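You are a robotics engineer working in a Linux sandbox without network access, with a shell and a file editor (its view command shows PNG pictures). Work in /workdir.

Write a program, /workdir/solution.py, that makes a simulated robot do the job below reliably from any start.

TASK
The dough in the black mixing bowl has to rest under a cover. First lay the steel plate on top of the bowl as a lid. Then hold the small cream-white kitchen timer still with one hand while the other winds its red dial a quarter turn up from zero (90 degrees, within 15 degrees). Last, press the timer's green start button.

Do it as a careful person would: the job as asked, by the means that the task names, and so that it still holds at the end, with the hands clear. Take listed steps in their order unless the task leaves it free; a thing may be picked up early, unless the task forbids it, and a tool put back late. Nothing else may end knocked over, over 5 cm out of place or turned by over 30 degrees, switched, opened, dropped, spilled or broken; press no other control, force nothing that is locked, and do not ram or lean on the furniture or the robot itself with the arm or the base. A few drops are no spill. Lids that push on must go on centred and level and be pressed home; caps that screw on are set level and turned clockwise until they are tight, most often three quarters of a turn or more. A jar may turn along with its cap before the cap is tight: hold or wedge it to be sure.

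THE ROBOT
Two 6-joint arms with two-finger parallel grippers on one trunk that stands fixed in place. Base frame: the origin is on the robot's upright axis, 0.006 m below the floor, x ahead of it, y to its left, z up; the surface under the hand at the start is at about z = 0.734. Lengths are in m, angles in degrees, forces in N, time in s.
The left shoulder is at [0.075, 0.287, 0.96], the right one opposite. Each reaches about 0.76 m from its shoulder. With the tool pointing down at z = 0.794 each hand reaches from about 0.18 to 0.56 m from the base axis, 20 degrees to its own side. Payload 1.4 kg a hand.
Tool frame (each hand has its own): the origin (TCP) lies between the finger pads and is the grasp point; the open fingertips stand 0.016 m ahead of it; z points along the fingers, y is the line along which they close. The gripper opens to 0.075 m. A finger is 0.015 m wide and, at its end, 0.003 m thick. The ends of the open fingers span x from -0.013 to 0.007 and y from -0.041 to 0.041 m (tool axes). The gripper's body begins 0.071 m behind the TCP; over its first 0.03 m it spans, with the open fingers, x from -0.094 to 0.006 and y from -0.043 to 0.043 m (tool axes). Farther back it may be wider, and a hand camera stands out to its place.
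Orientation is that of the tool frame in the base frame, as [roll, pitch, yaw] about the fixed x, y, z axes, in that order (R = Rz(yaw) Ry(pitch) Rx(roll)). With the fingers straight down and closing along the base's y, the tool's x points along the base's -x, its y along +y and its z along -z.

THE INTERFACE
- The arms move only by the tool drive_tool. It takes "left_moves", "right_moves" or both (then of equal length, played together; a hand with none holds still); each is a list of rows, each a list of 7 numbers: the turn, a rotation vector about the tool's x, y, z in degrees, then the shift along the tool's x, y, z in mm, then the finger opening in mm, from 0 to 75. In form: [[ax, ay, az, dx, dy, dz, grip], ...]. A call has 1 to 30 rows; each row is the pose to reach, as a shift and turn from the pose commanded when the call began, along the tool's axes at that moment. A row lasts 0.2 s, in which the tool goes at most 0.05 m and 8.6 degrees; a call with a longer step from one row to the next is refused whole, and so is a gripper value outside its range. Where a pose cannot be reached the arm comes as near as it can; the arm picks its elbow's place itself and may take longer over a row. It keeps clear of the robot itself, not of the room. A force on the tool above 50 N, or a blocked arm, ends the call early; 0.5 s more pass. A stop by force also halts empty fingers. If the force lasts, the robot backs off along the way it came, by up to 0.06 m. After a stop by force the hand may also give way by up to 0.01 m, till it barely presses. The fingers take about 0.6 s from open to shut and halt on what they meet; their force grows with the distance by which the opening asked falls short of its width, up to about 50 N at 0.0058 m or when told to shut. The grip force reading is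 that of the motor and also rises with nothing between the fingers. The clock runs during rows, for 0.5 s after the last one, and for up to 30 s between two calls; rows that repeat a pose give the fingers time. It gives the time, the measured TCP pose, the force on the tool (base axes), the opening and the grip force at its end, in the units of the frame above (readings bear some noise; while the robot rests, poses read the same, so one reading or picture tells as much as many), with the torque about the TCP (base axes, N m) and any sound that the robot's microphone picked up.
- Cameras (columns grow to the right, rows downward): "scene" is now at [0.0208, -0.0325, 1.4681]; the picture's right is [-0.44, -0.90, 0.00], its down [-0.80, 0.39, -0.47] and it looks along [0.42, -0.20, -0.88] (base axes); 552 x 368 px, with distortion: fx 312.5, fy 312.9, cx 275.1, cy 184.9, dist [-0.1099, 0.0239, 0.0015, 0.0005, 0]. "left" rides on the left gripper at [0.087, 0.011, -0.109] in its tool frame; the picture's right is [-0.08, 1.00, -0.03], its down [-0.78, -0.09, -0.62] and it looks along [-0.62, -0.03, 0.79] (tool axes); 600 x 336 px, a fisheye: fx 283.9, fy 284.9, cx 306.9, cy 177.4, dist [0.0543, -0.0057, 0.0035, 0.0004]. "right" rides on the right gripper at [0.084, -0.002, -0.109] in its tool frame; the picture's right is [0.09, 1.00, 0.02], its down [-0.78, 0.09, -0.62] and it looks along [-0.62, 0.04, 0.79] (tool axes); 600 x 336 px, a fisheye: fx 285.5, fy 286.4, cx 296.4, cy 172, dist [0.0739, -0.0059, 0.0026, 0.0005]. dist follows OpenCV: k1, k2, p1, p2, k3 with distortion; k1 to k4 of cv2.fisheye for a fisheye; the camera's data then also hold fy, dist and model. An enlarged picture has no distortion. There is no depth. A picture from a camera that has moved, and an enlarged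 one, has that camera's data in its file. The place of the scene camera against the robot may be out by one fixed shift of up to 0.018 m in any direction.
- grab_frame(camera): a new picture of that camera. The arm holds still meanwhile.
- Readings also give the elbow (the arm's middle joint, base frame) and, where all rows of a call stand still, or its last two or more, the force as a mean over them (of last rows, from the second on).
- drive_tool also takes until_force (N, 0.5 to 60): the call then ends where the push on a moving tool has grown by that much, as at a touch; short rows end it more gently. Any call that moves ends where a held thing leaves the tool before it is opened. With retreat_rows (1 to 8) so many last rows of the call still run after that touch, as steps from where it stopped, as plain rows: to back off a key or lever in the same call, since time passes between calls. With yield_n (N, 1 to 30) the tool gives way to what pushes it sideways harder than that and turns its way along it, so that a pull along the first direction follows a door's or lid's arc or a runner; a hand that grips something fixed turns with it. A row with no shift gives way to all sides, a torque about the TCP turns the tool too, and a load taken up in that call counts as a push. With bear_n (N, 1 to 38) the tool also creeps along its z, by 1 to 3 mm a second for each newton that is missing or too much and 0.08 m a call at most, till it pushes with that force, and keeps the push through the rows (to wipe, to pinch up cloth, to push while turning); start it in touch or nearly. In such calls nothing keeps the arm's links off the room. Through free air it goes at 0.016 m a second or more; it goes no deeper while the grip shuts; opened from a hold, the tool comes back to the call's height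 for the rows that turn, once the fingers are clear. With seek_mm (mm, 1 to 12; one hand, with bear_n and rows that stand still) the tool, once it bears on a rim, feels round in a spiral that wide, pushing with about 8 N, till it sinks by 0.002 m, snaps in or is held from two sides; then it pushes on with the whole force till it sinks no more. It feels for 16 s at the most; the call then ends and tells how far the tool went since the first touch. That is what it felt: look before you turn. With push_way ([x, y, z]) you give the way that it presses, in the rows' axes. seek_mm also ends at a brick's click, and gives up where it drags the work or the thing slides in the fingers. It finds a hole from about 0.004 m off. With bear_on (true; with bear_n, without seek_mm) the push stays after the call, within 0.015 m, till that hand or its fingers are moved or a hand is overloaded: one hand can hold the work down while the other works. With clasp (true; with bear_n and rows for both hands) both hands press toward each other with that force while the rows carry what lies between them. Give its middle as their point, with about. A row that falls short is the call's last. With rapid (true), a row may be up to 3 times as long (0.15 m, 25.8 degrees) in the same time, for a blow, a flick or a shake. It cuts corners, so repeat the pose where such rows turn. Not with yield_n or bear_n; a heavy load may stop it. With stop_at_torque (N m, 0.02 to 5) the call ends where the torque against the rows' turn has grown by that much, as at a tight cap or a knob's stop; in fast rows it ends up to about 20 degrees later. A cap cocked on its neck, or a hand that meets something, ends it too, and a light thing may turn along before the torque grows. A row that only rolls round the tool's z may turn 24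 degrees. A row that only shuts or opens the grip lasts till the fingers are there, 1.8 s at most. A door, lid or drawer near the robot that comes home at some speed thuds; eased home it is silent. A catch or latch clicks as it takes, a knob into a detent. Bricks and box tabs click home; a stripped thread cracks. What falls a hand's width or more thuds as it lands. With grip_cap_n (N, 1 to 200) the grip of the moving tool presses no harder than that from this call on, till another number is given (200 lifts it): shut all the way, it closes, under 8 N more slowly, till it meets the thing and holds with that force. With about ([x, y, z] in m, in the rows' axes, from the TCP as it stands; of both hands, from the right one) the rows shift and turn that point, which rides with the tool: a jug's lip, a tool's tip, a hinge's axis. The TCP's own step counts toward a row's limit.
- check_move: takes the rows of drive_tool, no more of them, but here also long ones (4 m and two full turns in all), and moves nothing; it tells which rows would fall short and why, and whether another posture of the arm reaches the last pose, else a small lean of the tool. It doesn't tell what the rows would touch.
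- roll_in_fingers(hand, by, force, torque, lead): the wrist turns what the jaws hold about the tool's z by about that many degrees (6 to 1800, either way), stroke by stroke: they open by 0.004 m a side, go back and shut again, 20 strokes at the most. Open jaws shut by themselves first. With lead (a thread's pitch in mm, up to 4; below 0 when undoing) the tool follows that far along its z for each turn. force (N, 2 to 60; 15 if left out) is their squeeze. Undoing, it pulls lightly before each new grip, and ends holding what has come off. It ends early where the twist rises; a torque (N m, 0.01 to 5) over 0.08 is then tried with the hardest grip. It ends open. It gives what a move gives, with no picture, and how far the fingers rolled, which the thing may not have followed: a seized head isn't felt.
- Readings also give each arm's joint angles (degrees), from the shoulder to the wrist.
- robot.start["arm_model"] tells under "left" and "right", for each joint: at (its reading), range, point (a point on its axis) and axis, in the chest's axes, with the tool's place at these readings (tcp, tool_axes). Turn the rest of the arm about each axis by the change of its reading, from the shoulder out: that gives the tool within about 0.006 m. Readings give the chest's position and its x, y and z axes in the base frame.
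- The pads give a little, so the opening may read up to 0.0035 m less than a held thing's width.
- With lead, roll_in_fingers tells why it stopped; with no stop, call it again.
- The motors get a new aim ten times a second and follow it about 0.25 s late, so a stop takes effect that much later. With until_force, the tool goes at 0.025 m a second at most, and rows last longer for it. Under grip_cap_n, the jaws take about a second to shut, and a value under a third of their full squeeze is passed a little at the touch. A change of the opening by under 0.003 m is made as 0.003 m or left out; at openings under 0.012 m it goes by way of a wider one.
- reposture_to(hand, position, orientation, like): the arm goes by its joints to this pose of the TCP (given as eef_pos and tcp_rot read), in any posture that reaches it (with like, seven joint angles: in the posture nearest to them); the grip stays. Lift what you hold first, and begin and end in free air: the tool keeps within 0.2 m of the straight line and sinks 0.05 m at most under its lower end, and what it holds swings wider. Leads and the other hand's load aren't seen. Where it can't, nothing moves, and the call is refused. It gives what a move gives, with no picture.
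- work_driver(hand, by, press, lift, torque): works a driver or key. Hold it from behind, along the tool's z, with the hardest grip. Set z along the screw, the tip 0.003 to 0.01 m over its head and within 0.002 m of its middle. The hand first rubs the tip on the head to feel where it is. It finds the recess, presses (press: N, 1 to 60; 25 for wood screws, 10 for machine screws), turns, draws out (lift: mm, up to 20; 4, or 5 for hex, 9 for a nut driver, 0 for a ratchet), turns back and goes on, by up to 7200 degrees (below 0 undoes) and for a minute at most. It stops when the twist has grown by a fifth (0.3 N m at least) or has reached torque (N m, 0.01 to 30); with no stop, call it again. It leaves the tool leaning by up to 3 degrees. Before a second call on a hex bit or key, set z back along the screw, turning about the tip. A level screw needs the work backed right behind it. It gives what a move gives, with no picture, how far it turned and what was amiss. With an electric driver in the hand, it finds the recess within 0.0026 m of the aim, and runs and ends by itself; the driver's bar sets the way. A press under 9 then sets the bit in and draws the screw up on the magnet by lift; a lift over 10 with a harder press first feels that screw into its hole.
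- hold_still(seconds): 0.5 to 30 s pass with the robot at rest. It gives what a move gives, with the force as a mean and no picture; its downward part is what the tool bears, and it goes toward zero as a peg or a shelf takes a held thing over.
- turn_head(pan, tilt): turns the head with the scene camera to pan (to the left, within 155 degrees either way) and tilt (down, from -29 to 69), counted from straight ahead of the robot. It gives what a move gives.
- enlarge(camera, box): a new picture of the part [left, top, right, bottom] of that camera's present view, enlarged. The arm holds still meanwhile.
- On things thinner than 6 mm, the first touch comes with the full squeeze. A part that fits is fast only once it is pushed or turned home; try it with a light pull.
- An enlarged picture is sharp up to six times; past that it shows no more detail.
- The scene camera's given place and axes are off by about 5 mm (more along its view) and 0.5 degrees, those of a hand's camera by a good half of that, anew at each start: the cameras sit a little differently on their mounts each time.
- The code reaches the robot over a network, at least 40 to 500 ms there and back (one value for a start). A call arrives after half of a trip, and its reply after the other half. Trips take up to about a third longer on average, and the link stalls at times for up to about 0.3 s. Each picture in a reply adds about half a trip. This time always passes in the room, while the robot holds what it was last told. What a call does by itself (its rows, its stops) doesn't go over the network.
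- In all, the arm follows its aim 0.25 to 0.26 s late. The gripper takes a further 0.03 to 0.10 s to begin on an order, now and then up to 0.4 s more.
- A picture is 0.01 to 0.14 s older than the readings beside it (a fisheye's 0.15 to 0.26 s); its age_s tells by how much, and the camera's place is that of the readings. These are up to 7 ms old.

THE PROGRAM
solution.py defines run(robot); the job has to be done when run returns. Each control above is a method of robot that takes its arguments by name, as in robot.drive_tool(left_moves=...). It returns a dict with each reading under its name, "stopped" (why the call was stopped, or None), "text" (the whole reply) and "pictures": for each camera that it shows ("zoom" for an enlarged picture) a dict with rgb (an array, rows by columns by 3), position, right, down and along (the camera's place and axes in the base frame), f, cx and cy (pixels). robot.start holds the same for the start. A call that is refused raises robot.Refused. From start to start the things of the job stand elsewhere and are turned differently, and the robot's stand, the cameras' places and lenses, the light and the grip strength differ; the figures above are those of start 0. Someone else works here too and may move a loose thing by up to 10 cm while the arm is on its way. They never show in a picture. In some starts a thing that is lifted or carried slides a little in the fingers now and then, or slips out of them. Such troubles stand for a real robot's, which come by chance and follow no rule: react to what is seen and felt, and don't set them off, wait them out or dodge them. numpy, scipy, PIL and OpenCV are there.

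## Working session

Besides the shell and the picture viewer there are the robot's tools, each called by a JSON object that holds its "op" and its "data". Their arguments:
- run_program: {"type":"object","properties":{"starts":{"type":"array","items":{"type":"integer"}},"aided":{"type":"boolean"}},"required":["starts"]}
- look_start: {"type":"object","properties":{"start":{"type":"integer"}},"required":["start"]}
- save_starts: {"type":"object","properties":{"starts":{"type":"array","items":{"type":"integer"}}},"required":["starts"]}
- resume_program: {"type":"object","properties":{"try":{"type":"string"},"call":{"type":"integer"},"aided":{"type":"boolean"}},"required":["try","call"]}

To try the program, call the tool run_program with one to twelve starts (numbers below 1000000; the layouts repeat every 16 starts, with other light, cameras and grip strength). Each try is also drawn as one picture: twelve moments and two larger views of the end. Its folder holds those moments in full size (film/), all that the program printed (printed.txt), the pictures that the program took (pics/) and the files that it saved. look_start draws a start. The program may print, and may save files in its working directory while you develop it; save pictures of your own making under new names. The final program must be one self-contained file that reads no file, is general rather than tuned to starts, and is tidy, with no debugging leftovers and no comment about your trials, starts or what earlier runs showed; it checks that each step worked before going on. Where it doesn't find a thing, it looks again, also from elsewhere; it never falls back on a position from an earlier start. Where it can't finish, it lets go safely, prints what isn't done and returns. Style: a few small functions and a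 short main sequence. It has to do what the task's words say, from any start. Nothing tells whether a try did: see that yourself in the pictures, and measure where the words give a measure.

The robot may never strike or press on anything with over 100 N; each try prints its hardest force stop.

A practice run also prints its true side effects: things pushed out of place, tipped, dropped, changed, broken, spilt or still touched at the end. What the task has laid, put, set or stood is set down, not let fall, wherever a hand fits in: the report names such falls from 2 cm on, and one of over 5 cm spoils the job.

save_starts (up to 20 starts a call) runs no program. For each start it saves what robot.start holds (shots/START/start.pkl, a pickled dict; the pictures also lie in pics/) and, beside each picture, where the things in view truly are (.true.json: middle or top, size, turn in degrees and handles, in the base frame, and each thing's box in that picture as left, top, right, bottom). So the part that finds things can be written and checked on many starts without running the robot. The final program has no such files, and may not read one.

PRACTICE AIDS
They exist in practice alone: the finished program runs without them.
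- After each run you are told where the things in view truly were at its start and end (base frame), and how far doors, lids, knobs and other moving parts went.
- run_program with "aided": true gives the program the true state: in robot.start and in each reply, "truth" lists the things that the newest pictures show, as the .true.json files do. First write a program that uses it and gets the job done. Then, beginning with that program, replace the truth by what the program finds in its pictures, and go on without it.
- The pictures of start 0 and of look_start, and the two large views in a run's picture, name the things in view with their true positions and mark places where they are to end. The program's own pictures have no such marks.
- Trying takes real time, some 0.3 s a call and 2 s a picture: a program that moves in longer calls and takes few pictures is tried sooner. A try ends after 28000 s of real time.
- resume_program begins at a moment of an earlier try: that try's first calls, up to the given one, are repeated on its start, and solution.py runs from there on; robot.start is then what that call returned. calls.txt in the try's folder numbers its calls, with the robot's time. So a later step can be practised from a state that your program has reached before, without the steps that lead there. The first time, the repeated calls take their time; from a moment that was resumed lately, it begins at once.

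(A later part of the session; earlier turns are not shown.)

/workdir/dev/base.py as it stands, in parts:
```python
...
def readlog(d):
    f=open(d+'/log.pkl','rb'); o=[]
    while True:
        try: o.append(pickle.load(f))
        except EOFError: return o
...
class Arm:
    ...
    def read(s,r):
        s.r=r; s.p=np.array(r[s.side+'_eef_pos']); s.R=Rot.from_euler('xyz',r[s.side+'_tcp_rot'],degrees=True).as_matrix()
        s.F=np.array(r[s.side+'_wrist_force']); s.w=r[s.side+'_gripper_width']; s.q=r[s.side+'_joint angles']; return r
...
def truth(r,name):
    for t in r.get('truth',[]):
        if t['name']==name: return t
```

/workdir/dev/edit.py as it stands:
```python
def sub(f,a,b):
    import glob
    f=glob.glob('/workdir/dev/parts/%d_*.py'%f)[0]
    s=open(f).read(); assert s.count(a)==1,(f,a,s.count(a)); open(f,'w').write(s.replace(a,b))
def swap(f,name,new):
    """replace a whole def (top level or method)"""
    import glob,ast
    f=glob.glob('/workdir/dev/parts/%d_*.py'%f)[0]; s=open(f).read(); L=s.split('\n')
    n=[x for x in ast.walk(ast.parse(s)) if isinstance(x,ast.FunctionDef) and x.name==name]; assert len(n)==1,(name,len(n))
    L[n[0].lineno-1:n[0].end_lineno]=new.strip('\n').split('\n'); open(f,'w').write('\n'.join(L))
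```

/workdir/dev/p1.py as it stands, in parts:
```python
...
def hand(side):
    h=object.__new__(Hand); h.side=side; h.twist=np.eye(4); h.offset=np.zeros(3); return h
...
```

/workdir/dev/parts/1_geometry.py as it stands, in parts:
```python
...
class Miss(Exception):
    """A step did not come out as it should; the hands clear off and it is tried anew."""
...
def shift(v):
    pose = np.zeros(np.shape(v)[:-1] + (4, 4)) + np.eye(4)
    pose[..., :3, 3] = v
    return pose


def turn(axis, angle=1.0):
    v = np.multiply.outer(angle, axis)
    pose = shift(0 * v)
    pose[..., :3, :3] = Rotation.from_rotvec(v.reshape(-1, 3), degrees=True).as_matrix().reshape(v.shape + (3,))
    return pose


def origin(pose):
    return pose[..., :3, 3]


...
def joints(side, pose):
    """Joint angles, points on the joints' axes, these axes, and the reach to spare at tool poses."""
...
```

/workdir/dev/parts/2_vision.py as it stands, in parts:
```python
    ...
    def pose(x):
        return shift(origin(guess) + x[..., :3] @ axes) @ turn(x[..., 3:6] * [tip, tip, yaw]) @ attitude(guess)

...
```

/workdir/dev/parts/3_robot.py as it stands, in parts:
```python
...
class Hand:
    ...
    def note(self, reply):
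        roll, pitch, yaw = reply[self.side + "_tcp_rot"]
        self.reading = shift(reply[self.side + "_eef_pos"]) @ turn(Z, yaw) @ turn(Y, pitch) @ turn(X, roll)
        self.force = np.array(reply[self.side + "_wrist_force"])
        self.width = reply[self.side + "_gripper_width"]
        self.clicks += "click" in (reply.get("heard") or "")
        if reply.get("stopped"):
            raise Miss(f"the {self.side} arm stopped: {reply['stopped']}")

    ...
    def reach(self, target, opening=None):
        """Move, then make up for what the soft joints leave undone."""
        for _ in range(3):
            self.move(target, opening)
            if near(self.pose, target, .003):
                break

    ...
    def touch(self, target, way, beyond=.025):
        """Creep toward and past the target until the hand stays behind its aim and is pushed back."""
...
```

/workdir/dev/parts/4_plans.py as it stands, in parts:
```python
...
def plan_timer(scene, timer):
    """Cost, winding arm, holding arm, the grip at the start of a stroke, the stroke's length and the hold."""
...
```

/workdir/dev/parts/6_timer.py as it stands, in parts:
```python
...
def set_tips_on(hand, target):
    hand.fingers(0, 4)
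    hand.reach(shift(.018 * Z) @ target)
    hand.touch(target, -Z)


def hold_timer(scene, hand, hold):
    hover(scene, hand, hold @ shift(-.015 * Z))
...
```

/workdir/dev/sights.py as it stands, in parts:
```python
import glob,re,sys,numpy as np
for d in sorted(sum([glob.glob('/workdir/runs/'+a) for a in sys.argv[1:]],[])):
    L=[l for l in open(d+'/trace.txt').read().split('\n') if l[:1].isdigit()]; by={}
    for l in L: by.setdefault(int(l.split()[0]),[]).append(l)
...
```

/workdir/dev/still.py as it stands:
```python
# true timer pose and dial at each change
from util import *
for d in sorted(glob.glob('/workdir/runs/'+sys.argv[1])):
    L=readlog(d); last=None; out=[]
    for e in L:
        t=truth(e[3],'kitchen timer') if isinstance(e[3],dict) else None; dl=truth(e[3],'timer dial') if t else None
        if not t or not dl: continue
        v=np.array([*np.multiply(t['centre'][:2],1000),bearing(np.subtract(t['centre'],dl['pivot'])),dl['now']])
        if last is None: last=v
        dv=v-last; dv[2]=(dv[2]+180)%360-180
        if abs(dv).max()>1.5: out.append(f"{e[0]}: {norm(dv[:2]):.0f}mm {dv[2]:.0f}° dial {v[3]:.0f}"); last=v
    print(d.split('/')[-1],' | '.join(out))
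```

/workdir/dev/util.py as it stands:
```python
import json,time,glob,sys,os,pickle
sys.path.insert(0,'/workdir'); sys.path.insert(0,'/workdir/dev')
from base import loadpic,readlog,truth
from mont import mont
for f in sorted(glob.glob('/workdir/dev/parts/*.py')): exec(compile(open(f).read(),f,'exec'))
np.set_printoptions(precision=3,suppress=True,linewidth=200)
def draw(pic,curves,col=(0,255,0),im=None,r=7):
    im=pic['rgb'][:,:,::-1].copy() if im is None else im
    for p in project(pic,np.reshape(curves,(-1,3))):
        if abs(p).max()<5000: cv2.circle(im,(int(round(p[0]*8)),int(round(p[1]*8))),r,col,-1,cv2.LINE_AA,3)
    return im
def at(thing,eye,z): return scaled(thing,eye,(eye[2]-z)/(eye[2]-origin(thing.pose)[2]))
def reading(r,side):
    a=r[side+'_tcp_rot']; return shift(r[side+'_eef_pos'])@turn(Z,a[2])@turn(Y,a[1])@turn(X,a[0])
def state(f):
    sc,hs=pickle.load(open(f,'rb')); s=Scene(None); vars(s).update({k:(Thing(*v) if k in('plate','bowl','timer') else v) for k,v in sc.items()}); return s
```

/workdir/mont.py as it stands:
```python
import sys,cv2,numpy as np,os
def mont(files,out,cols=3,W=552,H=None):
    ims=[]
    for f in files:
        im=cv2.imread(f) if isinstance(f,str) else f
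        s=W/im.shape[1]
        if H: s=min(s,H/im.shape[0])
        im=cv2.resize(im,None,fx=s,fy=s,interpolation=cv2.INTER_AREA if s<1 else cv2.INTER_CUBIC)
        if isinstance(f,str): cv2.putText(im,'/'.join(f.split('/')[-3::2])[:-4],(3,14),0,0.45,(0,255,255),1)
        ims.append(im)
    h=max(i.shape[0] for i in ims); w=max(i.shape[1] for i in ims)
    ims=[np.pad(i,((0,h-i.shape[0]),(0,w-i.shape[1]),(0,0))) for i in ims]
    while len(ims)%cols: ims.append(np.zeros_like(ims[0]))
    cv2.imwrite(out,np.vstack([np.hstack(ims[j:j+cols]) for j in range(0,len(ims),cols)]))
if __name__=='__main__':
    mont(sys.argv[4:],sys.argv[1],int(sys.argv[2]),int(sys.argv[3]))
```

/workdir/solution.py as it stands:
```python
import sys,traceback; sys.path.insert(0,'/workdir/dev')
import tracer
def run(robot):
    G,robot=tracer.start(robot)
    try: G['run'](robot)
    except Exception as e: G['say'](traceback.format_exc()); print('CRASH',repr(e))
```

{"op": "run_program", "data": {"starts": [32,33,34,51,37,57,58,78], "aided": true}}

```text
start 32: the program ran to its end; ended at 322 s after 243 calls; force stops 0; side effects: none; picture: runs/019_start32/film.png
truly, at the start (base frame, m): steel plate middle [0.43, -0.235, 0.746], turned -153.0 degrees; mixing bowl middle [0.69, -0.083, 0.783], turned -95.0 degrees; kitchen timer middle [0.546, 0.033, 0.745], turned -10.0 degrees; timer dial middle [0.529, 0.019, 0.765], turned to 0.0 degrees (shut 0.0, open 180.0); timer start button middle [0.566, 0.012, 0.759], slid to -0.0 (shut 0.0, open 0.002); bamboo mat strip middle [0.574, -0.381, 0.738], turned to -0.1 degrees (shut -10.0, open 270.0); bamboo mat strip middle [0.574, -0.381, 0.735], turned to -0.0 degrees (shut -100.0, open 100.0); bamboo mat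 strip middle [0.61, -0.395, 0.738], turned to 0.2 degrees (shut -100.0, open 100.0)
truly, at the end (base frame, m): steel plate middle [0.689, -0.081, 0.838], turned -171.0 degrees; mixing bowl middle [0.69, -0.083, 0.783], turned -95.0 degrees; kitchen timer middle [0.547, 0.032, 0.745], turned -9.0 degrees; timer dial middle [0.531, 0.018, 0.765], turned to 90.0 degrees (shut 0.0, open 180.0); timer start button middle [0.567, 0.011, 0.759], slid to -0.0 (shut 0.0, open 0.002)
truly, parts that move: timer dial turns from 0 (shut) to 180 (open) degrees: 0 at the start, 0 to 90 on the way, 90 at the end; timer start button slides from 0 (shut) to 2 (open) mm: -0 at the start, -0 to 1.4 on the way, -0 at the end; bamboo mat strip turns from -10 (shut) to 270 (open) degrees: -0.1 at the start, -0.1 to -0.1 on the way, -0.1 at the end; bamboo mat strip turns from -100 (shut) to 100 (open) degrees: -0 at the start, -0 to -0 on the way, -0 at the end; bamboo mat strip turns from -100 (shut) to 100 (open) degrees: 0.2 at the start, 0.2 to 0.2 on the way, 0.2 at the end; bamboo mat strip turns from -100 (shut) to 100 (open) degrees: -0.1 at the start, -0.1 to -0.1 on the way, -0.1 at the end; bamboo mat strip turns from -100 (shut) to 100 (open) degrees: -0 at the start, -0 to -0 on the way, -0 at the end; bamboo mat strip turns from -100 (shut) to 100 (open) degrees: 0 at the start, 0 to 0 on the way, 0 at the end
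Done.

start 33: the program ran to its end; ended at 323 s after 285 calls; force stops 0; side effects: none; picture: runs/019_start33/film.png
truly, at the start (base frame, m): steel plate middle [0.358, -0.128, 0.741], turned -82.0 degrees; mixing bowl middle [0.69, -0.018, 0.779], turned -90.0 degrees; kitchen timer middle [0.522, 0.144, 0.74], turned -6.0 degrees; timer dial middle [0.505, 0.128, 0.758], turned to 0.0 degrees (shut 0.0, open 180.0); timer start button middle [0.545, 0.122, 0.752], slid to -0.0 (shut 0.0, open 0.002)
truly, at the end (base frame, m): steel plate middle [0.696, -0.018, 0.835], turned -131.0 degrees; mixing bowl middle [0.69, -0.019, 0.779], turned -90.0 degrees; kitchen timer middle [0.524, 0.147, 0.74], turned -14.0 degrees; timer dial middle [0.505, 0.134, 0.758], turned to 90.0 degrees (shut 0.0, open 180.0); timer start button middle [0.544, 0.123, 0.752], slid to -0.0 (shut 0.0, open 0.002)
truly, parts that move: timer dial turns from 0 (shut) to 180 (open) degrees: 0 at the start, 0 to 90.1 on the way, 90 at the end; timer start button slides from 0 (shut) to 2 (open) mm: -0 at the start, -0 to 1.4 on the way, -0 at the end; bamboo mat strip turns from -10 (shut) to 270 (open) degrees: -0.1 at the start, -0.1 to -0.1 on the way, -0.1 at the end; bamboo mat strip turns from -100 (shut) to 100 (open) degrees: -0 at the start, -0 to -0 on the way, -0 at the end; bamboo mat strip turns from -100 (shut) to 100 (open) degrees: 0.2 at the start, 0.2 to 0.2 on the way, 0.2 at the end; bamboo mat strip turns from -100 (shut) to 100 (open) degrees: -0.1 at the start, -0.1 to -0.1 on the way, -0.1 at the end; bamboo mat strip turns from -100 (shut) to 100 (open) degrees: -0.1 at the start, -0.1 to -0.1 on the way, -0.1 at the end; bamboo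 mat strip turns from -100 (shut) to 100 (open) degrees: 0.1 at the start, 0.1 to 0.1 on the way, 0.1 at the end
Done.

start 34: the program ran to its end; ended at 202 s after 191 calls; force stops 0; side effects: none; picture: runs/019_start34/film.png
truly, at the start (base frame, m): steel plate middle [0.366, -0.223, 0.784], turned -97.0 degrees; mixing bowl middle [0.652, 0.068, 0.824], turned -85.0 degrees; kitchen timer middle [0.438, 0.047, 0.784], turned 65.0 degrees; timer dial middle [0.447, 0.027, 0.805], turned to 0.0 degrees (shut 0.0, open 180.0); timer start button middle [0.464, 0.061, 0.799], slid to -0.0 (shut 0.0, open 0.002); bamboo mat strip middle [0.579, -0.262, 0.776], turned to -0.1 degrees (shut -10.0, open 270.0); bamboo mat strip middle [0.579, -0.262, 0.774], turned to 0.0 degrees (shut -100.0, open 100.0); onion dough middle [0.65, 0.076, 0.807]; bamboo mat strip middle [0.619, -0.257, 0.776], turned to 0.1 degrees (shut -100.0, open 100.0); bamboo mat strip middle [0.644, 0.157, 0.774], turned to 0.0 degrees (shut -100.0, open 100.0); bamboo mat strip middle [0.647, 0.158, 0.776], turned to -0.1 degrees (shut -10.0, open 270.0); bamboo mat strip middle [0.669, 0.12, 0.774], turned to -0.0 degrees (shut -100.0, open 100.0); bamboo mat strip middle [0.671, 0.122, 0.776], turned to 0.1 degrees (shut -100.0, open 100.0); bamboo mat strip middle [0.662, -0.252, 0.776], turned to 0.0 degrees (shut -100.0, open 100.0)
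truly, at the end (base frame, m): steel plate middle [0.651, 0.069, 0.883], turned -56.0 degrees; mixing bowl middle [0.652, 0.068, 0.824], turned -85.0 degrees; kitchen timer middle [0.438, 0.048, 0.784], turned 66.0 degrees; timer dial middle [0.447, 0.028, 0.805], turned to 90.0 degrees (shut 0.0, open 180.0); timer start button middle [0.463, 0.062, 0.799], slid to -0.0 (shut 0.0, open 0.002)
truly, parts that move: timer dial turns from 0 (shut) to 180 (open) degrees: 0 at the start, 0 to 90.3 on the way, 90 at the end; timer start button slides from 0 (shut) to 2 (open) mm: -0 at the start, -0 to 2.1 on the way, -0 at the end; bamboo mat strip turns from -10 (shut) to 270 (open) degrees: -0.1 at the start, -0.1 to -0.1 on the way, -0.1 at the end; bamboo mat strip turns from -100 (shut) to 100 (open) degrees: 0 at the start, 0 to 0 on the way, 0 at the end; bamboo mat strip turns from -100 (shut) to 100 (open) degrees: 0.1 at the start, 0.1 to 0.1 on the way, 0.1 at the end; bamboo mat strip turns from -100 (shut) to 100 (open) degrees: 0 at the start, 0 to 0 on the way, 0 at the end; bamboo mat strip turns from -10 (shut) to 270 (open) degrees: -0.1 at the start, -0.3 to -0.1 on the way, -0.2 at the end; bamboo mat strip turns from -100 (shut) to 100 (open) degrees: -0 at the start, -0.1 to -0 on the way, -0 at the end
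Done.

start 51: the program ran to its end; ended at 416 s after 315 calls; force stops 0; side effects: none; picture: runs/019_start51/film.png
truly, at the start (base frame, m): steel plate middle [0.4, -0.149, 0.827], turned 71.0 degrees; mixing bowl middle [0.746, 0.045, 0.869], turned -91.0 degrees; kitchen timer middle [0.41, 0.148, 0.826], turned 66.0 degrees; timer dial middle [0.42, 0.126, 0.845], turned to 0.0 degrees (shut 0.0, open 180.0); timer start button middle [0.438, 0.164, 0.839], slid to -0.0 (shut 0.0, open 0.002); bamboo mat strip middle [0.585, -0.293, 0.818], turned to -0.1 degrees (shut -10.0, open 270.0); bamboo mat strip middle [0.585, -0.293, 0.816], turned to 0.0 degrees (shut -100.0, open 100.0); bamboo mat strip middle [0.629, -0.293, 0.818], turned to 0.1 degrees (shut -100.0, open 100.0); bamboo mat strip middle [0.629, -0.293, 0.816], turned to -0.0 degrees (shut -100.0, open 100.0); bamboo mat strip middle [0.674, -0.293, 0.818], turned to 0.0 degrees (shut -100.0, open 100.0); bamboo mat middle [0.675, -0.293, 0.816], turned -90.0 degrees; small wooden spoon middle [0.709, -0.287, 0.826], turned 32.0 degrees; bamboo mat strip middle [0.72, -0.292, 0.818], turned to -0.0 degrees (shut -100.0, open 100.0); bamboo mat strip middle [0.764, -0.292, 0.818], turned to 0.0 degrees (shut -100.0, open 100.0); bamboo mat strip middle [0.748, 0.138, 0.816], turned to -0.0 degrees (shut -100.0, open 100.0); bamboo mat strip middle [0.75, 0.139, 0.818], turned to -0.2 degrees (shut -10.0, open 270.0)
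truly, at the end (base frame, m): steel plate middle [0.752, 0.047, 0.93], turned 111.0 degrees; mixing bowl middle [0.747, 0.046, 0.869], turned -92.0 degrees; kitchen timer middle [0.411, 0.148, 0.826], turned 67.0 degrees; timer dial middle [0.421, 0.126, 0.845], turned to 86.0 degrees (shut 0.0, open 180.0); timer start button middle [0.439, 0.164, 0.839], slid to -0.0 (shut 0.0, open 0.002)
truly, parts that move: timer dial turns from 0 (shut) to 180 (open) degrees: 0 at the start, 0 to 86 on the way, 86 at the end; timer start button slides from 0 (shut) to 2 (open) mm: -0 at the start, -0 to 2 on the way, -0 at the end; bamboo mat strip turns from -10 (shut) to 270 (open) degrees: -0.1 at the start, -0.1 to -0.1 on the way, -0.1 at the end; bamboo mat strip turns from -100 (shut) to 100 (open) degrees: 0 at the start, 0 to 0 on the way, 0 at the end; bamboo mat strip turns from -100 (shut) to 100 (open) degrees: 0.1 at the start, 0.1 to 0.1 on the way, 0.1 at the end; bamboo mat strip turns from -100 (shut) to 100 (open) degrees: -0 at the start, -0 to -0 on the way, -0 at the end; bamboo mat strip turns from -100 (shut) to 100 (open) degrees: 0 at the start, 0 to 0 on the way, 0 at the end; bamboo mat strip turns from -100 (shut) to 100 (open) degrees: -0 at the start, -0 to -0 on the way, -0 at the end
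the plate has been moved
the left arm stopped: stopped in row 12 (left hand): the held thing left the tool; the commanded pose is now the measured one
Done.

start 37: the program ran to its end; ended at 206 s after 197 calls; force stops 0; side effects: none; picture: runs/019_start37/film.png
truly, at the start (base frame, m): steel plate middle [0.395, -0.244, 0.743], turned 100.0 degrees; mixing bowl middle [0.676, -0.08, 0.781], turned -94.0 degrees; kitchen timer middle [0.358, 0.037, 0.742], turned -164.0 degrees; timer dial middle [0.368, 0.058, 0.761], turned to 0.0 degrees (shut 0.0, open 180.0); timer start button middle [0.329, 0.048, 0.756], slid to -0.0 (shut 0.0, open 0.002); bamboo mat strip middle [0.51, -0.39, 0.735], turned to -0.1 degrees (shut -10.0, open 270.0); bamboo mat strip middle [0.51, -0.39, 0.733], turned to 0.0 degrees (shut -100.0, open 100.0); small wooden spoon middle [0.588, -0.354, 0.742], turned -58.0 degrees; bamboo mat strip middle [0.55, -0.401, 0.735], turned to 0.1 degrees (shut -100.0, open 100.0); onion dough middle [0.675, -0.072, 0.765]; bamboo mat strip middle [0.591, -0.412, 0.735], turned to 0.0 degrees (shut -100.0, open 100.0); bamboo mat strip middle [0.681, 0.005, 0.733], turned to 0.0 degrees (shut -100.0, open 100.0); bamboo mat strip middle [0.699, -0.033, 0.733], turned to -0.0 degrees (shut -100.0, open 100.0); bamboo mat strip middle [0.684, 0.006, 0.735], turned to -0.2 degrees (shut -10.0, open 270.0); bamboo mat strip middle [0.702, -0.032, 0.735], turned to 0.2 degrees (shut -100.0, open 100.0); bamboo mat middle [0.719, -0.073, 0.733], turned -94.0 degrees
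truly, at the end (base frame, m): steel plate middle [0.669, -0.077, 0.837], turned 78.0 degrees; mixing bowl middle [0.676, -0.08, 0.781], turned -94.0 degrees; kitchen timer middle [0.359, 0.039, 0.743], turned -163.0 degrees; timer dial middle [0.369, 0.06, 0.761], turned to 90.0 degrees (shut 0.0, open 180.0); timer start button middle [0.33, 0.05, 0.756], slid to -0.0 (shut 0.0, open 0.002)
truly, parts that move: timer dial turns from 0 (shut) to 180 (open) degrees: 0 at the start, 0 to 90.1 on the way, 90 at the end; timer start button slides from 0 (shut) to 2 (open) mm: -0 at the start, -0 to 1.9 on the way, -0 at the end; bamboo mat strip turns from -10 (shut) to 270 (open) degrees: -0.1 at the start, -0.1 to -0.1 on the way, -0.1 at the end; bamboo mat strip turns from -100 (shut) to 100 (open) degrees: 0 at the start, 0 to 0 on the way, 0 at the end; bamboo mat strip turns from -100 (shut) to 100 (open) degrees: 0.1 at the start, 0.1 to 0.1 on the way, 0.1 at the end; bamboo mat strip turns from -100 (shut) to 100 (open) degrees: 0 at the start, 0 to 0 on the way, 0 at the end; bamboo mat strip turns from -100 (shut) to 100 (open) degrees: 0 at the start, 0 to 0 on the way, -0 at the end; bamboo mat strip turns from -100 (shut) to 100 (open) degrees: -0 at the start, -0 to -0 on the way, -0 at the end
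Done.

start 57: the program ran to its end; ended at 356 s after 300 calls; force stops 0; side effects: none; picture: runs/019_start57/film.png
truly, at the start (base frame, m): steel plate middle [0.494, 0.4, 0.797], turned -85.0 degrees; mixing bowl middle [0.559, 0.72, 0.837], turned -44.0 degrees; kitchen timer middle [0.296, 0.536, 0.796], turned -43.0 degrees; timer dial middle [0.272, 0.533, 0.816], turned to 0.0 degrees (shut 0.0, open 180.0); timer start button middle [0.301, 0.505, 0.81], slid to -0.0 (shut 0.0, open 0.002)
truly, at the end (base frame, m): steel plate middle [0.56, 0.724, 0.897], turned -46.0 degrees; mixing bowl middle [0.557, 0.721, 0.837], turned -42.0 degrees; kitchen timer middle [0.296, 0.531, 0.796], turned -44.0 degrees; timer dial middle [0.272, 0.529, 0.816], turned to 90.0 degrees (shut 0.0, open 180.0); timer start button middle [0.301, 0.5, 0.81], slid to -0.0 (shut 0.0, open 0.002)
truly, parts that move: timer dial turns from 0 (shut) to 180 (open) degrees: 0 at the start, 0 to 90.7 on the way, 90 at the end; timer start button slides from 0 (shut) to 2 (open) mm: -0 at the start, -0 to 2 on the way, -0 at the end; bamboo mat strip turns from -10 (shut) to 270 (open) degrees: -0.1 at the start, -0.1 to -0.1 on the way, -0.1 at the end; bamboo mat strip turns from -100 (shut) to 100 (open) degrees: -0 at the start, -0 to -0 on the way, -0 at the end; bamboo mat strip turns from -100 (shut) to 100 (open) degrees: 0.2 at the start, 0.2 to 0.2 on the way, 0.2 at the end; bamboo mat strip turns from -100 (shut) to 100 (open) degrees: 0 at the start, -0.1 to 0 on the way, -0 at the end; bamboo mat strip turns from -10 (shut) to 270 (open) degrees: -0.2 at the start, -0.2 to -0.2 on the way, -0.2 at the end; bamboo mat strip turns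 from -100 (shut) to 100 (open) degrees: -0 at the start, -0.1 to -0 on the way, -0 at the end
Done.

start 58: the program ran to its end; ended at 329 s after 320 calls; force stops 0; side effects: none; picture: runs/019_start58/film.png
truly, at the start (base frame, m): steel plate middle [0.515, 0.282, 0.797], turned -37.0 degrees; mixing bowl middle [0.677, 0.593, 0.837], turned -50.0 degrees; kitchen timer middle [0.304, 0.548, 0.797], turned 110.0 degrees; timer dial middle [0.325, 0.54, 0.818], turned to 0.0 degrees (shut 0.0, open 180.0); timer start button middle [0.313, 0.577, 0.812], slid to -0.0 (shut 0.0, open 0.002)
truly, at the end (base frame, m): steel plate middle [0.68, 0.594, 0.896], turned 9.0 degrees; mixing bowl middle [0.677, 0.593, 0.837], turned -50.0 degrees; kitchen timer middle [0.302, 0.549, 0.797], turned 111.0 degrees; timer dial middle [0.323, 0.541, 0.818], turned to 90.0 degrees (shut 0.0, open 180.0); timer start button middle [0.31, 0.577, 0.812], slid to -0.0 (shut 0.0, open 0.002)
truly, parts that move: timer dial turns from 0 (shut) to 180 (open) degrees: 0 at the start, 0 to 90 on the way, 90 at the end; timer start button slides from 0 (shut) to 2 (open) mm: -0 at the start, -0 to 2.2 on the way, -0 at the end; bamboo mat strip turns from -100 (shut) to 100 (open) degrees: -0 at the start, -0 to -0 on the way, -0 at the end; bamboo mat strip turns from -10 (shut) to 270 (open) degrees: -0.2 at the start, -0.3 to -0.2 on the way, -0.2 at the end; bamboo mat strip turns from -100 (shut) to 100 (open) degrees: -0 at the start, -0 to -0 on the way, -0 at the end; bamboo mat strip turns from -100 (shut) to 100 (open) degrees: 0.2 at the start, 0.2 to 0.4 on the way, 0.2 at the end; bamboo mat strip turns from -10 (shut) to 270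 (open) degrees: -0.1 at the start, -0.1 to -0.1 on the way, -0.1 at the end; bamboo mat strip turns from -100 (shut) to 100 (open) degrees: -0 at the start, -0 to -0 on the way, -0 at the end
Done.

start 78: the program ran to its end; ended at 281 s after 275 calls; force stops 0; side effects: none; picture: runs/019_start78/film.png
truly, at the start (base frame, m): steel plate middle [0.428, -0.187, 0.818], turned 106.0 degrees; mixing bowl middle [0.789, 0.064, 0.859], turned -94.0 degrees; kitchen timer middle [0.488, 0.122, 0.817], turned 48.0 degrees; timer dial middle [0.49, 0.098, 0.836], turned to 0.0 degrees (shut 0.0, open 180.0); timer start button middle [0.52, 0.129, 0.831], slid to -0.0 (shut 0.0, open 0.002); bamboo mat strip middle [0.584, -0.29, 0.81], turned to -0.1 degrees (shut -10.0, open 270.0); bamboo mat strip middle [0.584, -0.29, 0.807], turned to -0.0 degrees (shut -100.0, open 100.0); bamboo mat strip middle [0.626, -0.285, 0.81], turned to 0.2 degrees (shut -100.0, open 100.0); bamboo mat strip middle [0.671, -0.279, 0.81], turned to -0.0 degrees (shut -100.0, open 100.0); bamboo mat strip middle [0.715, -0.273, 0.81], turned to -0.0 degrees (shut -100.0, open 100.0); small wooden spoon middle [0.739, -0.248, 0.818], turned -69.0 degrees; bamboo mat strip middle [0.757, -0.267, 0.81], turned to 0.0 degrees (shut -100.0, open 100.0)
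truly, at the end (base frame, m): steel plate middle [0.795, 0.056, 0.919], turned 160.0 degrees; mixing bowl middle [0.788, 0.064, 0.859], turned -94.0 degrees; kitchen timer middle [0.489, 0.121, 0.817], turned 48.0 degrees; timer dial middle [0.491, 0.097, 0.836], turned to 90.0 degrees (shut 0.0, open 180.0); timer start button middle [0.521, 0.127, 0.831], slid to -0.0 (shut 0.0, open 0.002)
truly, parts that move: timer dial turns from 0 (shut) to 180 (open) degrees: 0 at the start, 0 to 90 on the way, 90 at the end; timer start button slides from 0 (shut) to 2 (open) mm: -0 at the start, -0 to 2 on the way, -0 at the end; bamboo mat strip turns from -10 (shut) to 270 (open) degrees: -0.1 at the start, -0.1 to -0.1 on the way, -0.1 at the end; bamboo mat strip turns from -100 (shut) to 100 (open) degrees: -0 at the start, -0 to -0 on the way, -0 at the end; bamboo mat strip turns from -100 (shut) to 100 (open) degrees: 0.2 at the start, 0.2 to 0.2 on the way, 0.2 at the end; bamboo mat strip turns from -100 (shut) to 100 (open) degrees: -0 at the start, -0 to -0 on the way, -0 at the end; bamboo mat strip turns from -100 (shut) to 100 (open) degrees: -0 at the start, -0 to -0 on the way, -0 at the end; bamboo mat strip turns from -100 (shut) to 100 (open) degrees: 0 at the start, 0 to 0 on the way, 0 at the end
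Done.
```

```bash
cd /workdir/dev && cat > margins.py <<'E'
from util import *
import re
for d in sorted(sum([glob.glob('/workdir/runs/'+a) for a in sys.argv[1:]],[])):
    L=readlog(d); T=[l for l in open(d+'/trace.txt').read().split('\n') if l[:1].isdigit()]
    F=max((norm(e[3][s+'_wrist_force']),e[0]) for e in L for s in('left','right') if s+'_wrist_force' in e[3])
    who={int(l.split()[0]):l.split()[1] for l in T if ' F [' in l}
    q={}
    for l in T:
        if ' fit ' in l: q[int(l.split()[0])]=max(q.get(int(l.split()[0]),0),float(l.split()[4]))
    tim=[n for n in q if any(l.startswith(f'{n} dial') for l in T) and any(l.startswith(f'{n} learn') for l in T)]
    last=None; mv=[]
    for e in L:
        t=truth(e[3],'kitchen timer')
        if t and last and (norm(np.subtract(t['centre'],last['centre']))>.0025 or abs(t['yaw']-last['yaw'])>2 or t['tilt']>2) and who.get(e[0])!='reach': mv.append(f"{e[0]} {who.get(e[0])} {1000*norm(np.subtract(t['centre'],last['centre'])):.0f}mm {t['yaw']-last['yaw']:.0f}° t{t['tilt']}")
        last=t or last
    hold=[re.findall(r'F \[(.*?)\]',T[i-1])[0].split()[-1] for i,l in enumerate(T) if '== hold_timer' in l]
    print(d[18:],'Fmax %.0f@%d'%F,who.get(F[1]),'timer q',min(q[n] for n in tim),'other q',min(v for n,v in q.items() if n not in tim),'hold',hold,'strokes',sum('== turn_dial' in l for l in T),'short',sum('out of' in l for l in T),mv[:6])
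E
python3 margins.py '019*'
```

```text
start32 Fmax 19@179 park timer q 0.49 other q 0.54 hold ['18.9'] strokes 2 short 0 []
start33 Fmax 19@121 touch timer q 0.31 other q 0.57 hold ['18.4'] strokes 3 short 0 ['125 turn_dial 2mm -4° t0', '170 turn_dial 2mm -3° t0', '173 turn_dial 4mm -1° t1', '273 draw_back 3mm 0° t0']
start34 Fmax 19@93 touch timer q 0.38 other q 0.61 hold ['18.9'] strokes 1 short 0 []
start37 Fmax 19@118 turn_dial timer q 0.55 other q 0.54 hold ['17.8'] strokes 1 short 0 ['92 touch 3mm 1° t0']
start51 Fmax 19@243 turn_dial timer q 0.44 other q 0.49 hold ['18.8'] strokes 1 short 8 []
start57 Fmax 15@175 draw_back timer q 0.48 other q 0.49 hold ['13.'] strokes 1 short 0 ['91 draw_back 4mm 0° t1', '94 draw_back 5mm 0° t1', '95 draw_back 8mm 0° t0', '103 touch 5mm 0° t1', '105 touch 4mm 0° t1', '107 touch 3mm 0° t1']
start58 Fmax 17@172 touch timer q 0.44 other q 0.53 hold ['13.7'] strokes 1 short 0 ['103 draw_back 3mm 0° t1', '104 draw_back 4mm 0° t1', '106 draw_back 13mm 0° t0', '113 touch 4mm 0° t2', '114 touch 4mm 0° t2', '116 touch 3mm 0° t2']
start78 Fmax 20@140 swing timer q 0.41 other q 0.57 hold ['19.2'] strokes 2 short 4 []
```

View /workdir/runs/019_start33/film.png

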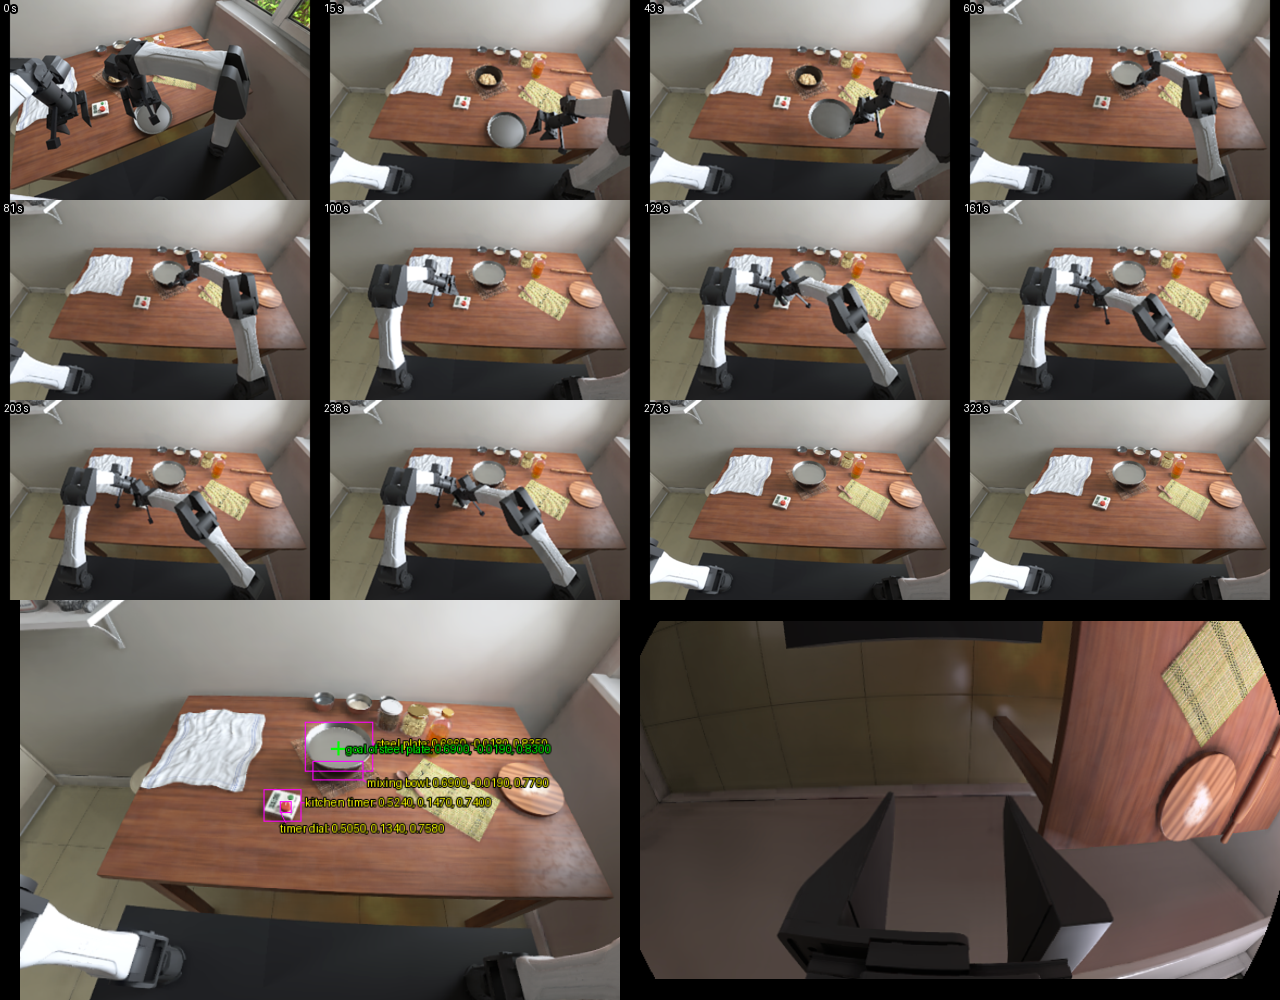

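```bash
cd /workdir/dev && cat > t27.py <<'E'
from util import *
import re
h=[];b=[]
for d in sorted(glob.glob('/workdir/runs/01[4-9]*')):
    T=[l for l in open(d+'/trace.txt').read().split('\n') if l[:1].isdigit()]; last=None
    for l in T:
        if ' touched ' in l: last=np.array(re.findall(r'\[(.*?)\]',l)[0].split(),float)
        if '== hold_timer' in l: h.append(last)
        if '== press_start' in l: b.append(last)
for a in h,b: a=np.array(a); print('xy',np.sort(norm(a[:,:2],axis=1))[-4:].round(1),'z',np.sort(a[:,2])[[0,1,-2,-1]])
s=state('/workdir/runs/016_start22/state86.pkl'); s.failed_poses=[]
for x,y in (.45,.25),(.5,.3),(.4,.35),(.45,.35),(.5,.35),(.4,.42),(.45,.42),(.35,.45),(.58,.2),(.62,.05),(.62,.2),(.3,.05),(.3,.3):
    o=[]
    for yaw in 0,90,180,270:
        t=Thing(shift([x,y,origin(s.timer.pose)[2]])@turn(Z,yaw),s.timer.size); s.bowl=Thing(shift([x+.25,y,origin(s.bowl.pose)[2]]),s.bowl.size)
        c,w,hd,g,st,ho=plan_timer(s,t); o.append('%.2f (%d,%d)'%(c,1000*joints(hd,t.pose@ho)[3],1000*joints(w,t.pose@g)[3]))
    print(x,y,' '.join(o))
E
python3 t27.py; python3 still.py 019_start33 | cut -c1-900; grep "plan\|== turn" ../runs/019_start33/trace.txt
```

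```text
xy [5.2 5.7 5.7 6.4] z [-2.  -0.3  7.6  8.3]
xy [2.8 4.  4.9 6.2] z [-3.8 -0.9  5.4  5.8]
0.45 0.25 2.12 (52,128) 0.77 (92,128) 0.32 (72,170) 0.62 (38,128)
0.5 0.3 5.09 (-15,83) 0.93 (49,83) 0.45 (58,83) 1.13 (26,125)
0.4 0.35 5.41 (-19,175) 0.95 (44,175) 0.48 (57,175) 0.87 (35,175)
0.45 0.35 8.66 (-27,128) 1.05 (38,128) 0.52 (50,128) 1.19 (17,169)
0.5 0.35 22.67 (-52,80) 1.47 (19,80) 0.66 (37,121) 3.33 (-12,123)
0.4 0.42 54.63 (-70,159) 2.49 (0,159) 0.86 (33,159) 3.24 (-12,203)
0.45 0.42 154.85 (-90,114) 4.79 (-18,113) 1.24 (15,114) 9.83 (-38,157)
0.35 0.45 89.62 (-79,192) 3.51 (-9,192) 1.15 (26,192) 3.86 (-16,192)
0.58 0.2 3.76 (7,40) 1.14 (66,85) 0.66 (60,84) 1.35 (21,85)
0.62 0.05 3.35 (83,-5) 1.64 (113,43) 0.94 (58,35) 1.58 (45,43)
0.62 0.2 7.23 (-9,46) 1.61 (52,47) 0.92 (42,42) 2.44 (4,42)
0.3 0.05 0.42 (261,108) 0.50 (303,116) 0.34 (270,212) 0.43 (228,216)
0.3 0.3 2.38 (221,5) 1.00 (109,272) 0.48 (96,313) 0.52 (76,272)
019_start33 106: 2mm -2° dial 0 | 123: 1mm 2° dial 0 | 125: 2mm -5° dial 2 | 126: 1mm 2° dial 10 | 127: 0mm 0° dial 18 | 128: 0mm 0° dial 25 | 129: 1mm 0° dial 33 | 130: 0mm 0° dial 41 | 131: 0mm 0° dial 48 | 163: 1mm -2° dial 48 | 169: 3mm -0° dial 52 | 170: 2mm -3° dial 56 | 171: 1mm -1° dial 62 | 172: 0mm 0° dial 68 | 173: 4mm -2° dial 74 | 174: 0mm 0° dial 81 | 175: 1mm 5° dial 81 | 205: 1mm -3° dial 84 | 206: 0mm 0° dial 89 | 267: 2mm 0° dial 90 | 271: 2mm 2° dial 90 | 272: 1mm -2° dial 90 | 273: 3mm 0° dial 90
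84 plan 1.21 right 45 az 64 lean 40 az -66 lean 45 [ -1.8  60.   74.9  21.7 -39.6  10.8]
131 == turn_dial None 53
174 == turn_dial None 41
206 == turn_dial None 9
```

```bash
cd /workdir/dev && python3 - <<'E'
from edit import *
sub(6,"""    hand.reach(shift(.018 * Z) @ target)
    hand.touch(target, -Z)
""","""    hand.reach(shift(.018 * Z) @ target)
    hand.touch(target, -Z)
    if norm(origin(hand.pose) - origin(target)) > .014:
        raise Miss("the fingertips missed their spot on the timer")
""")
E
cat > build.py <<'E'
import glob,ast,re
src='\n\n\n'.join(open(f).read().strip('\n') for f in sorted(glob.glob('/workdir/dev/parts/*.py')))+'\n'
open('/workdir/solution.py','w').write(src); t=ast.parse(src)
names=[n.name for n in ast.walk(t) if isinstance(n,(ast.FunctionDef,ast.ClassDef))]+[x.id for n in t.body if isinstance(n,ast.Assign) for g in n.targets for x in ast.walk(g) if isinstance(x,ast.Name)]
print(len(src.split('\n')),'lines; unused:',[n for n in names if len(re.findall(r'\b'+n+r'\b',src))<2])
for i,l in enumerate(src.split('\n')):
    if len(l)>120: print(i+1,len(l),l.strip())
E
python3 build.py
```

```text
990 lines; unused: ['run']
298 123 votes = np.array([signal.fftconvolve(field, w * np.exp(-2j * np.angle(offset)) / w.sum(), "same").real for w in rings])
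338 126 patches = carry(turn(Z, -angle) @ shift(np.outer(aside, X) + .185 * relief * Z), np.outer(across, X) + np.outer(along, Y))
479 121 """From a touch, aim so far on that the joints' springs push the tips straight down with this much more force."""
502 122 self.note(self.robot.reposture_to(hand=self.side, position=origin(reading).tolist(), orientation=angles.tolist()))
561 123 """With the hand that holds it: leave out what the hand hides, and the bowl's rim, which looks like the plate's."""
611 129 hand.locate(scaled(plate, self.eye, factor).pose @ inv(scaled(Thing(seen, 1), camera, factor).pose) @ hand.pose, "plate")
621 124 fits.append(fit_outline(picture, outline, shift(point(spot, BUTTON) - button) @ timer.pose, .01, depth, 10, 15))
661 127 return strain(side, poses) + crowding(poses, scene.table, [(scene.seat(), scene.plate.size + .01)]) + shunned(scene, poses)
682 122 obstacles = [(point(scene.timer, CASE + .25 * Z), .75 * scene.timer.size), (origin(scene.bowl.pose), scene.bowl.size)]
707 125 along, azimuth, lean, roll = choices([-.1, .18, .46], np.arange(0, 360, 15), [35, 45, 55, 63], [-90, -45, 0, 45, 90])
743 123 room = lookup(ndimage.distance_transform_edt(bare, step), (np.linspace(0, ways, 40, axis=1)[..., 1::-1] + half) / step)
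761 123 hand.home_in(lambda: scene.plate.pose @ on_plate @ shift([.01, 0, -.04]), scene.sight_plate, .05, .008, -target[:3, 2])
832 121 return off < .016 and abs(plate.size / scene.plate.size - 1) < .05 and tilt(plate.pose) < 5 and scene.bowl_in_place()
```

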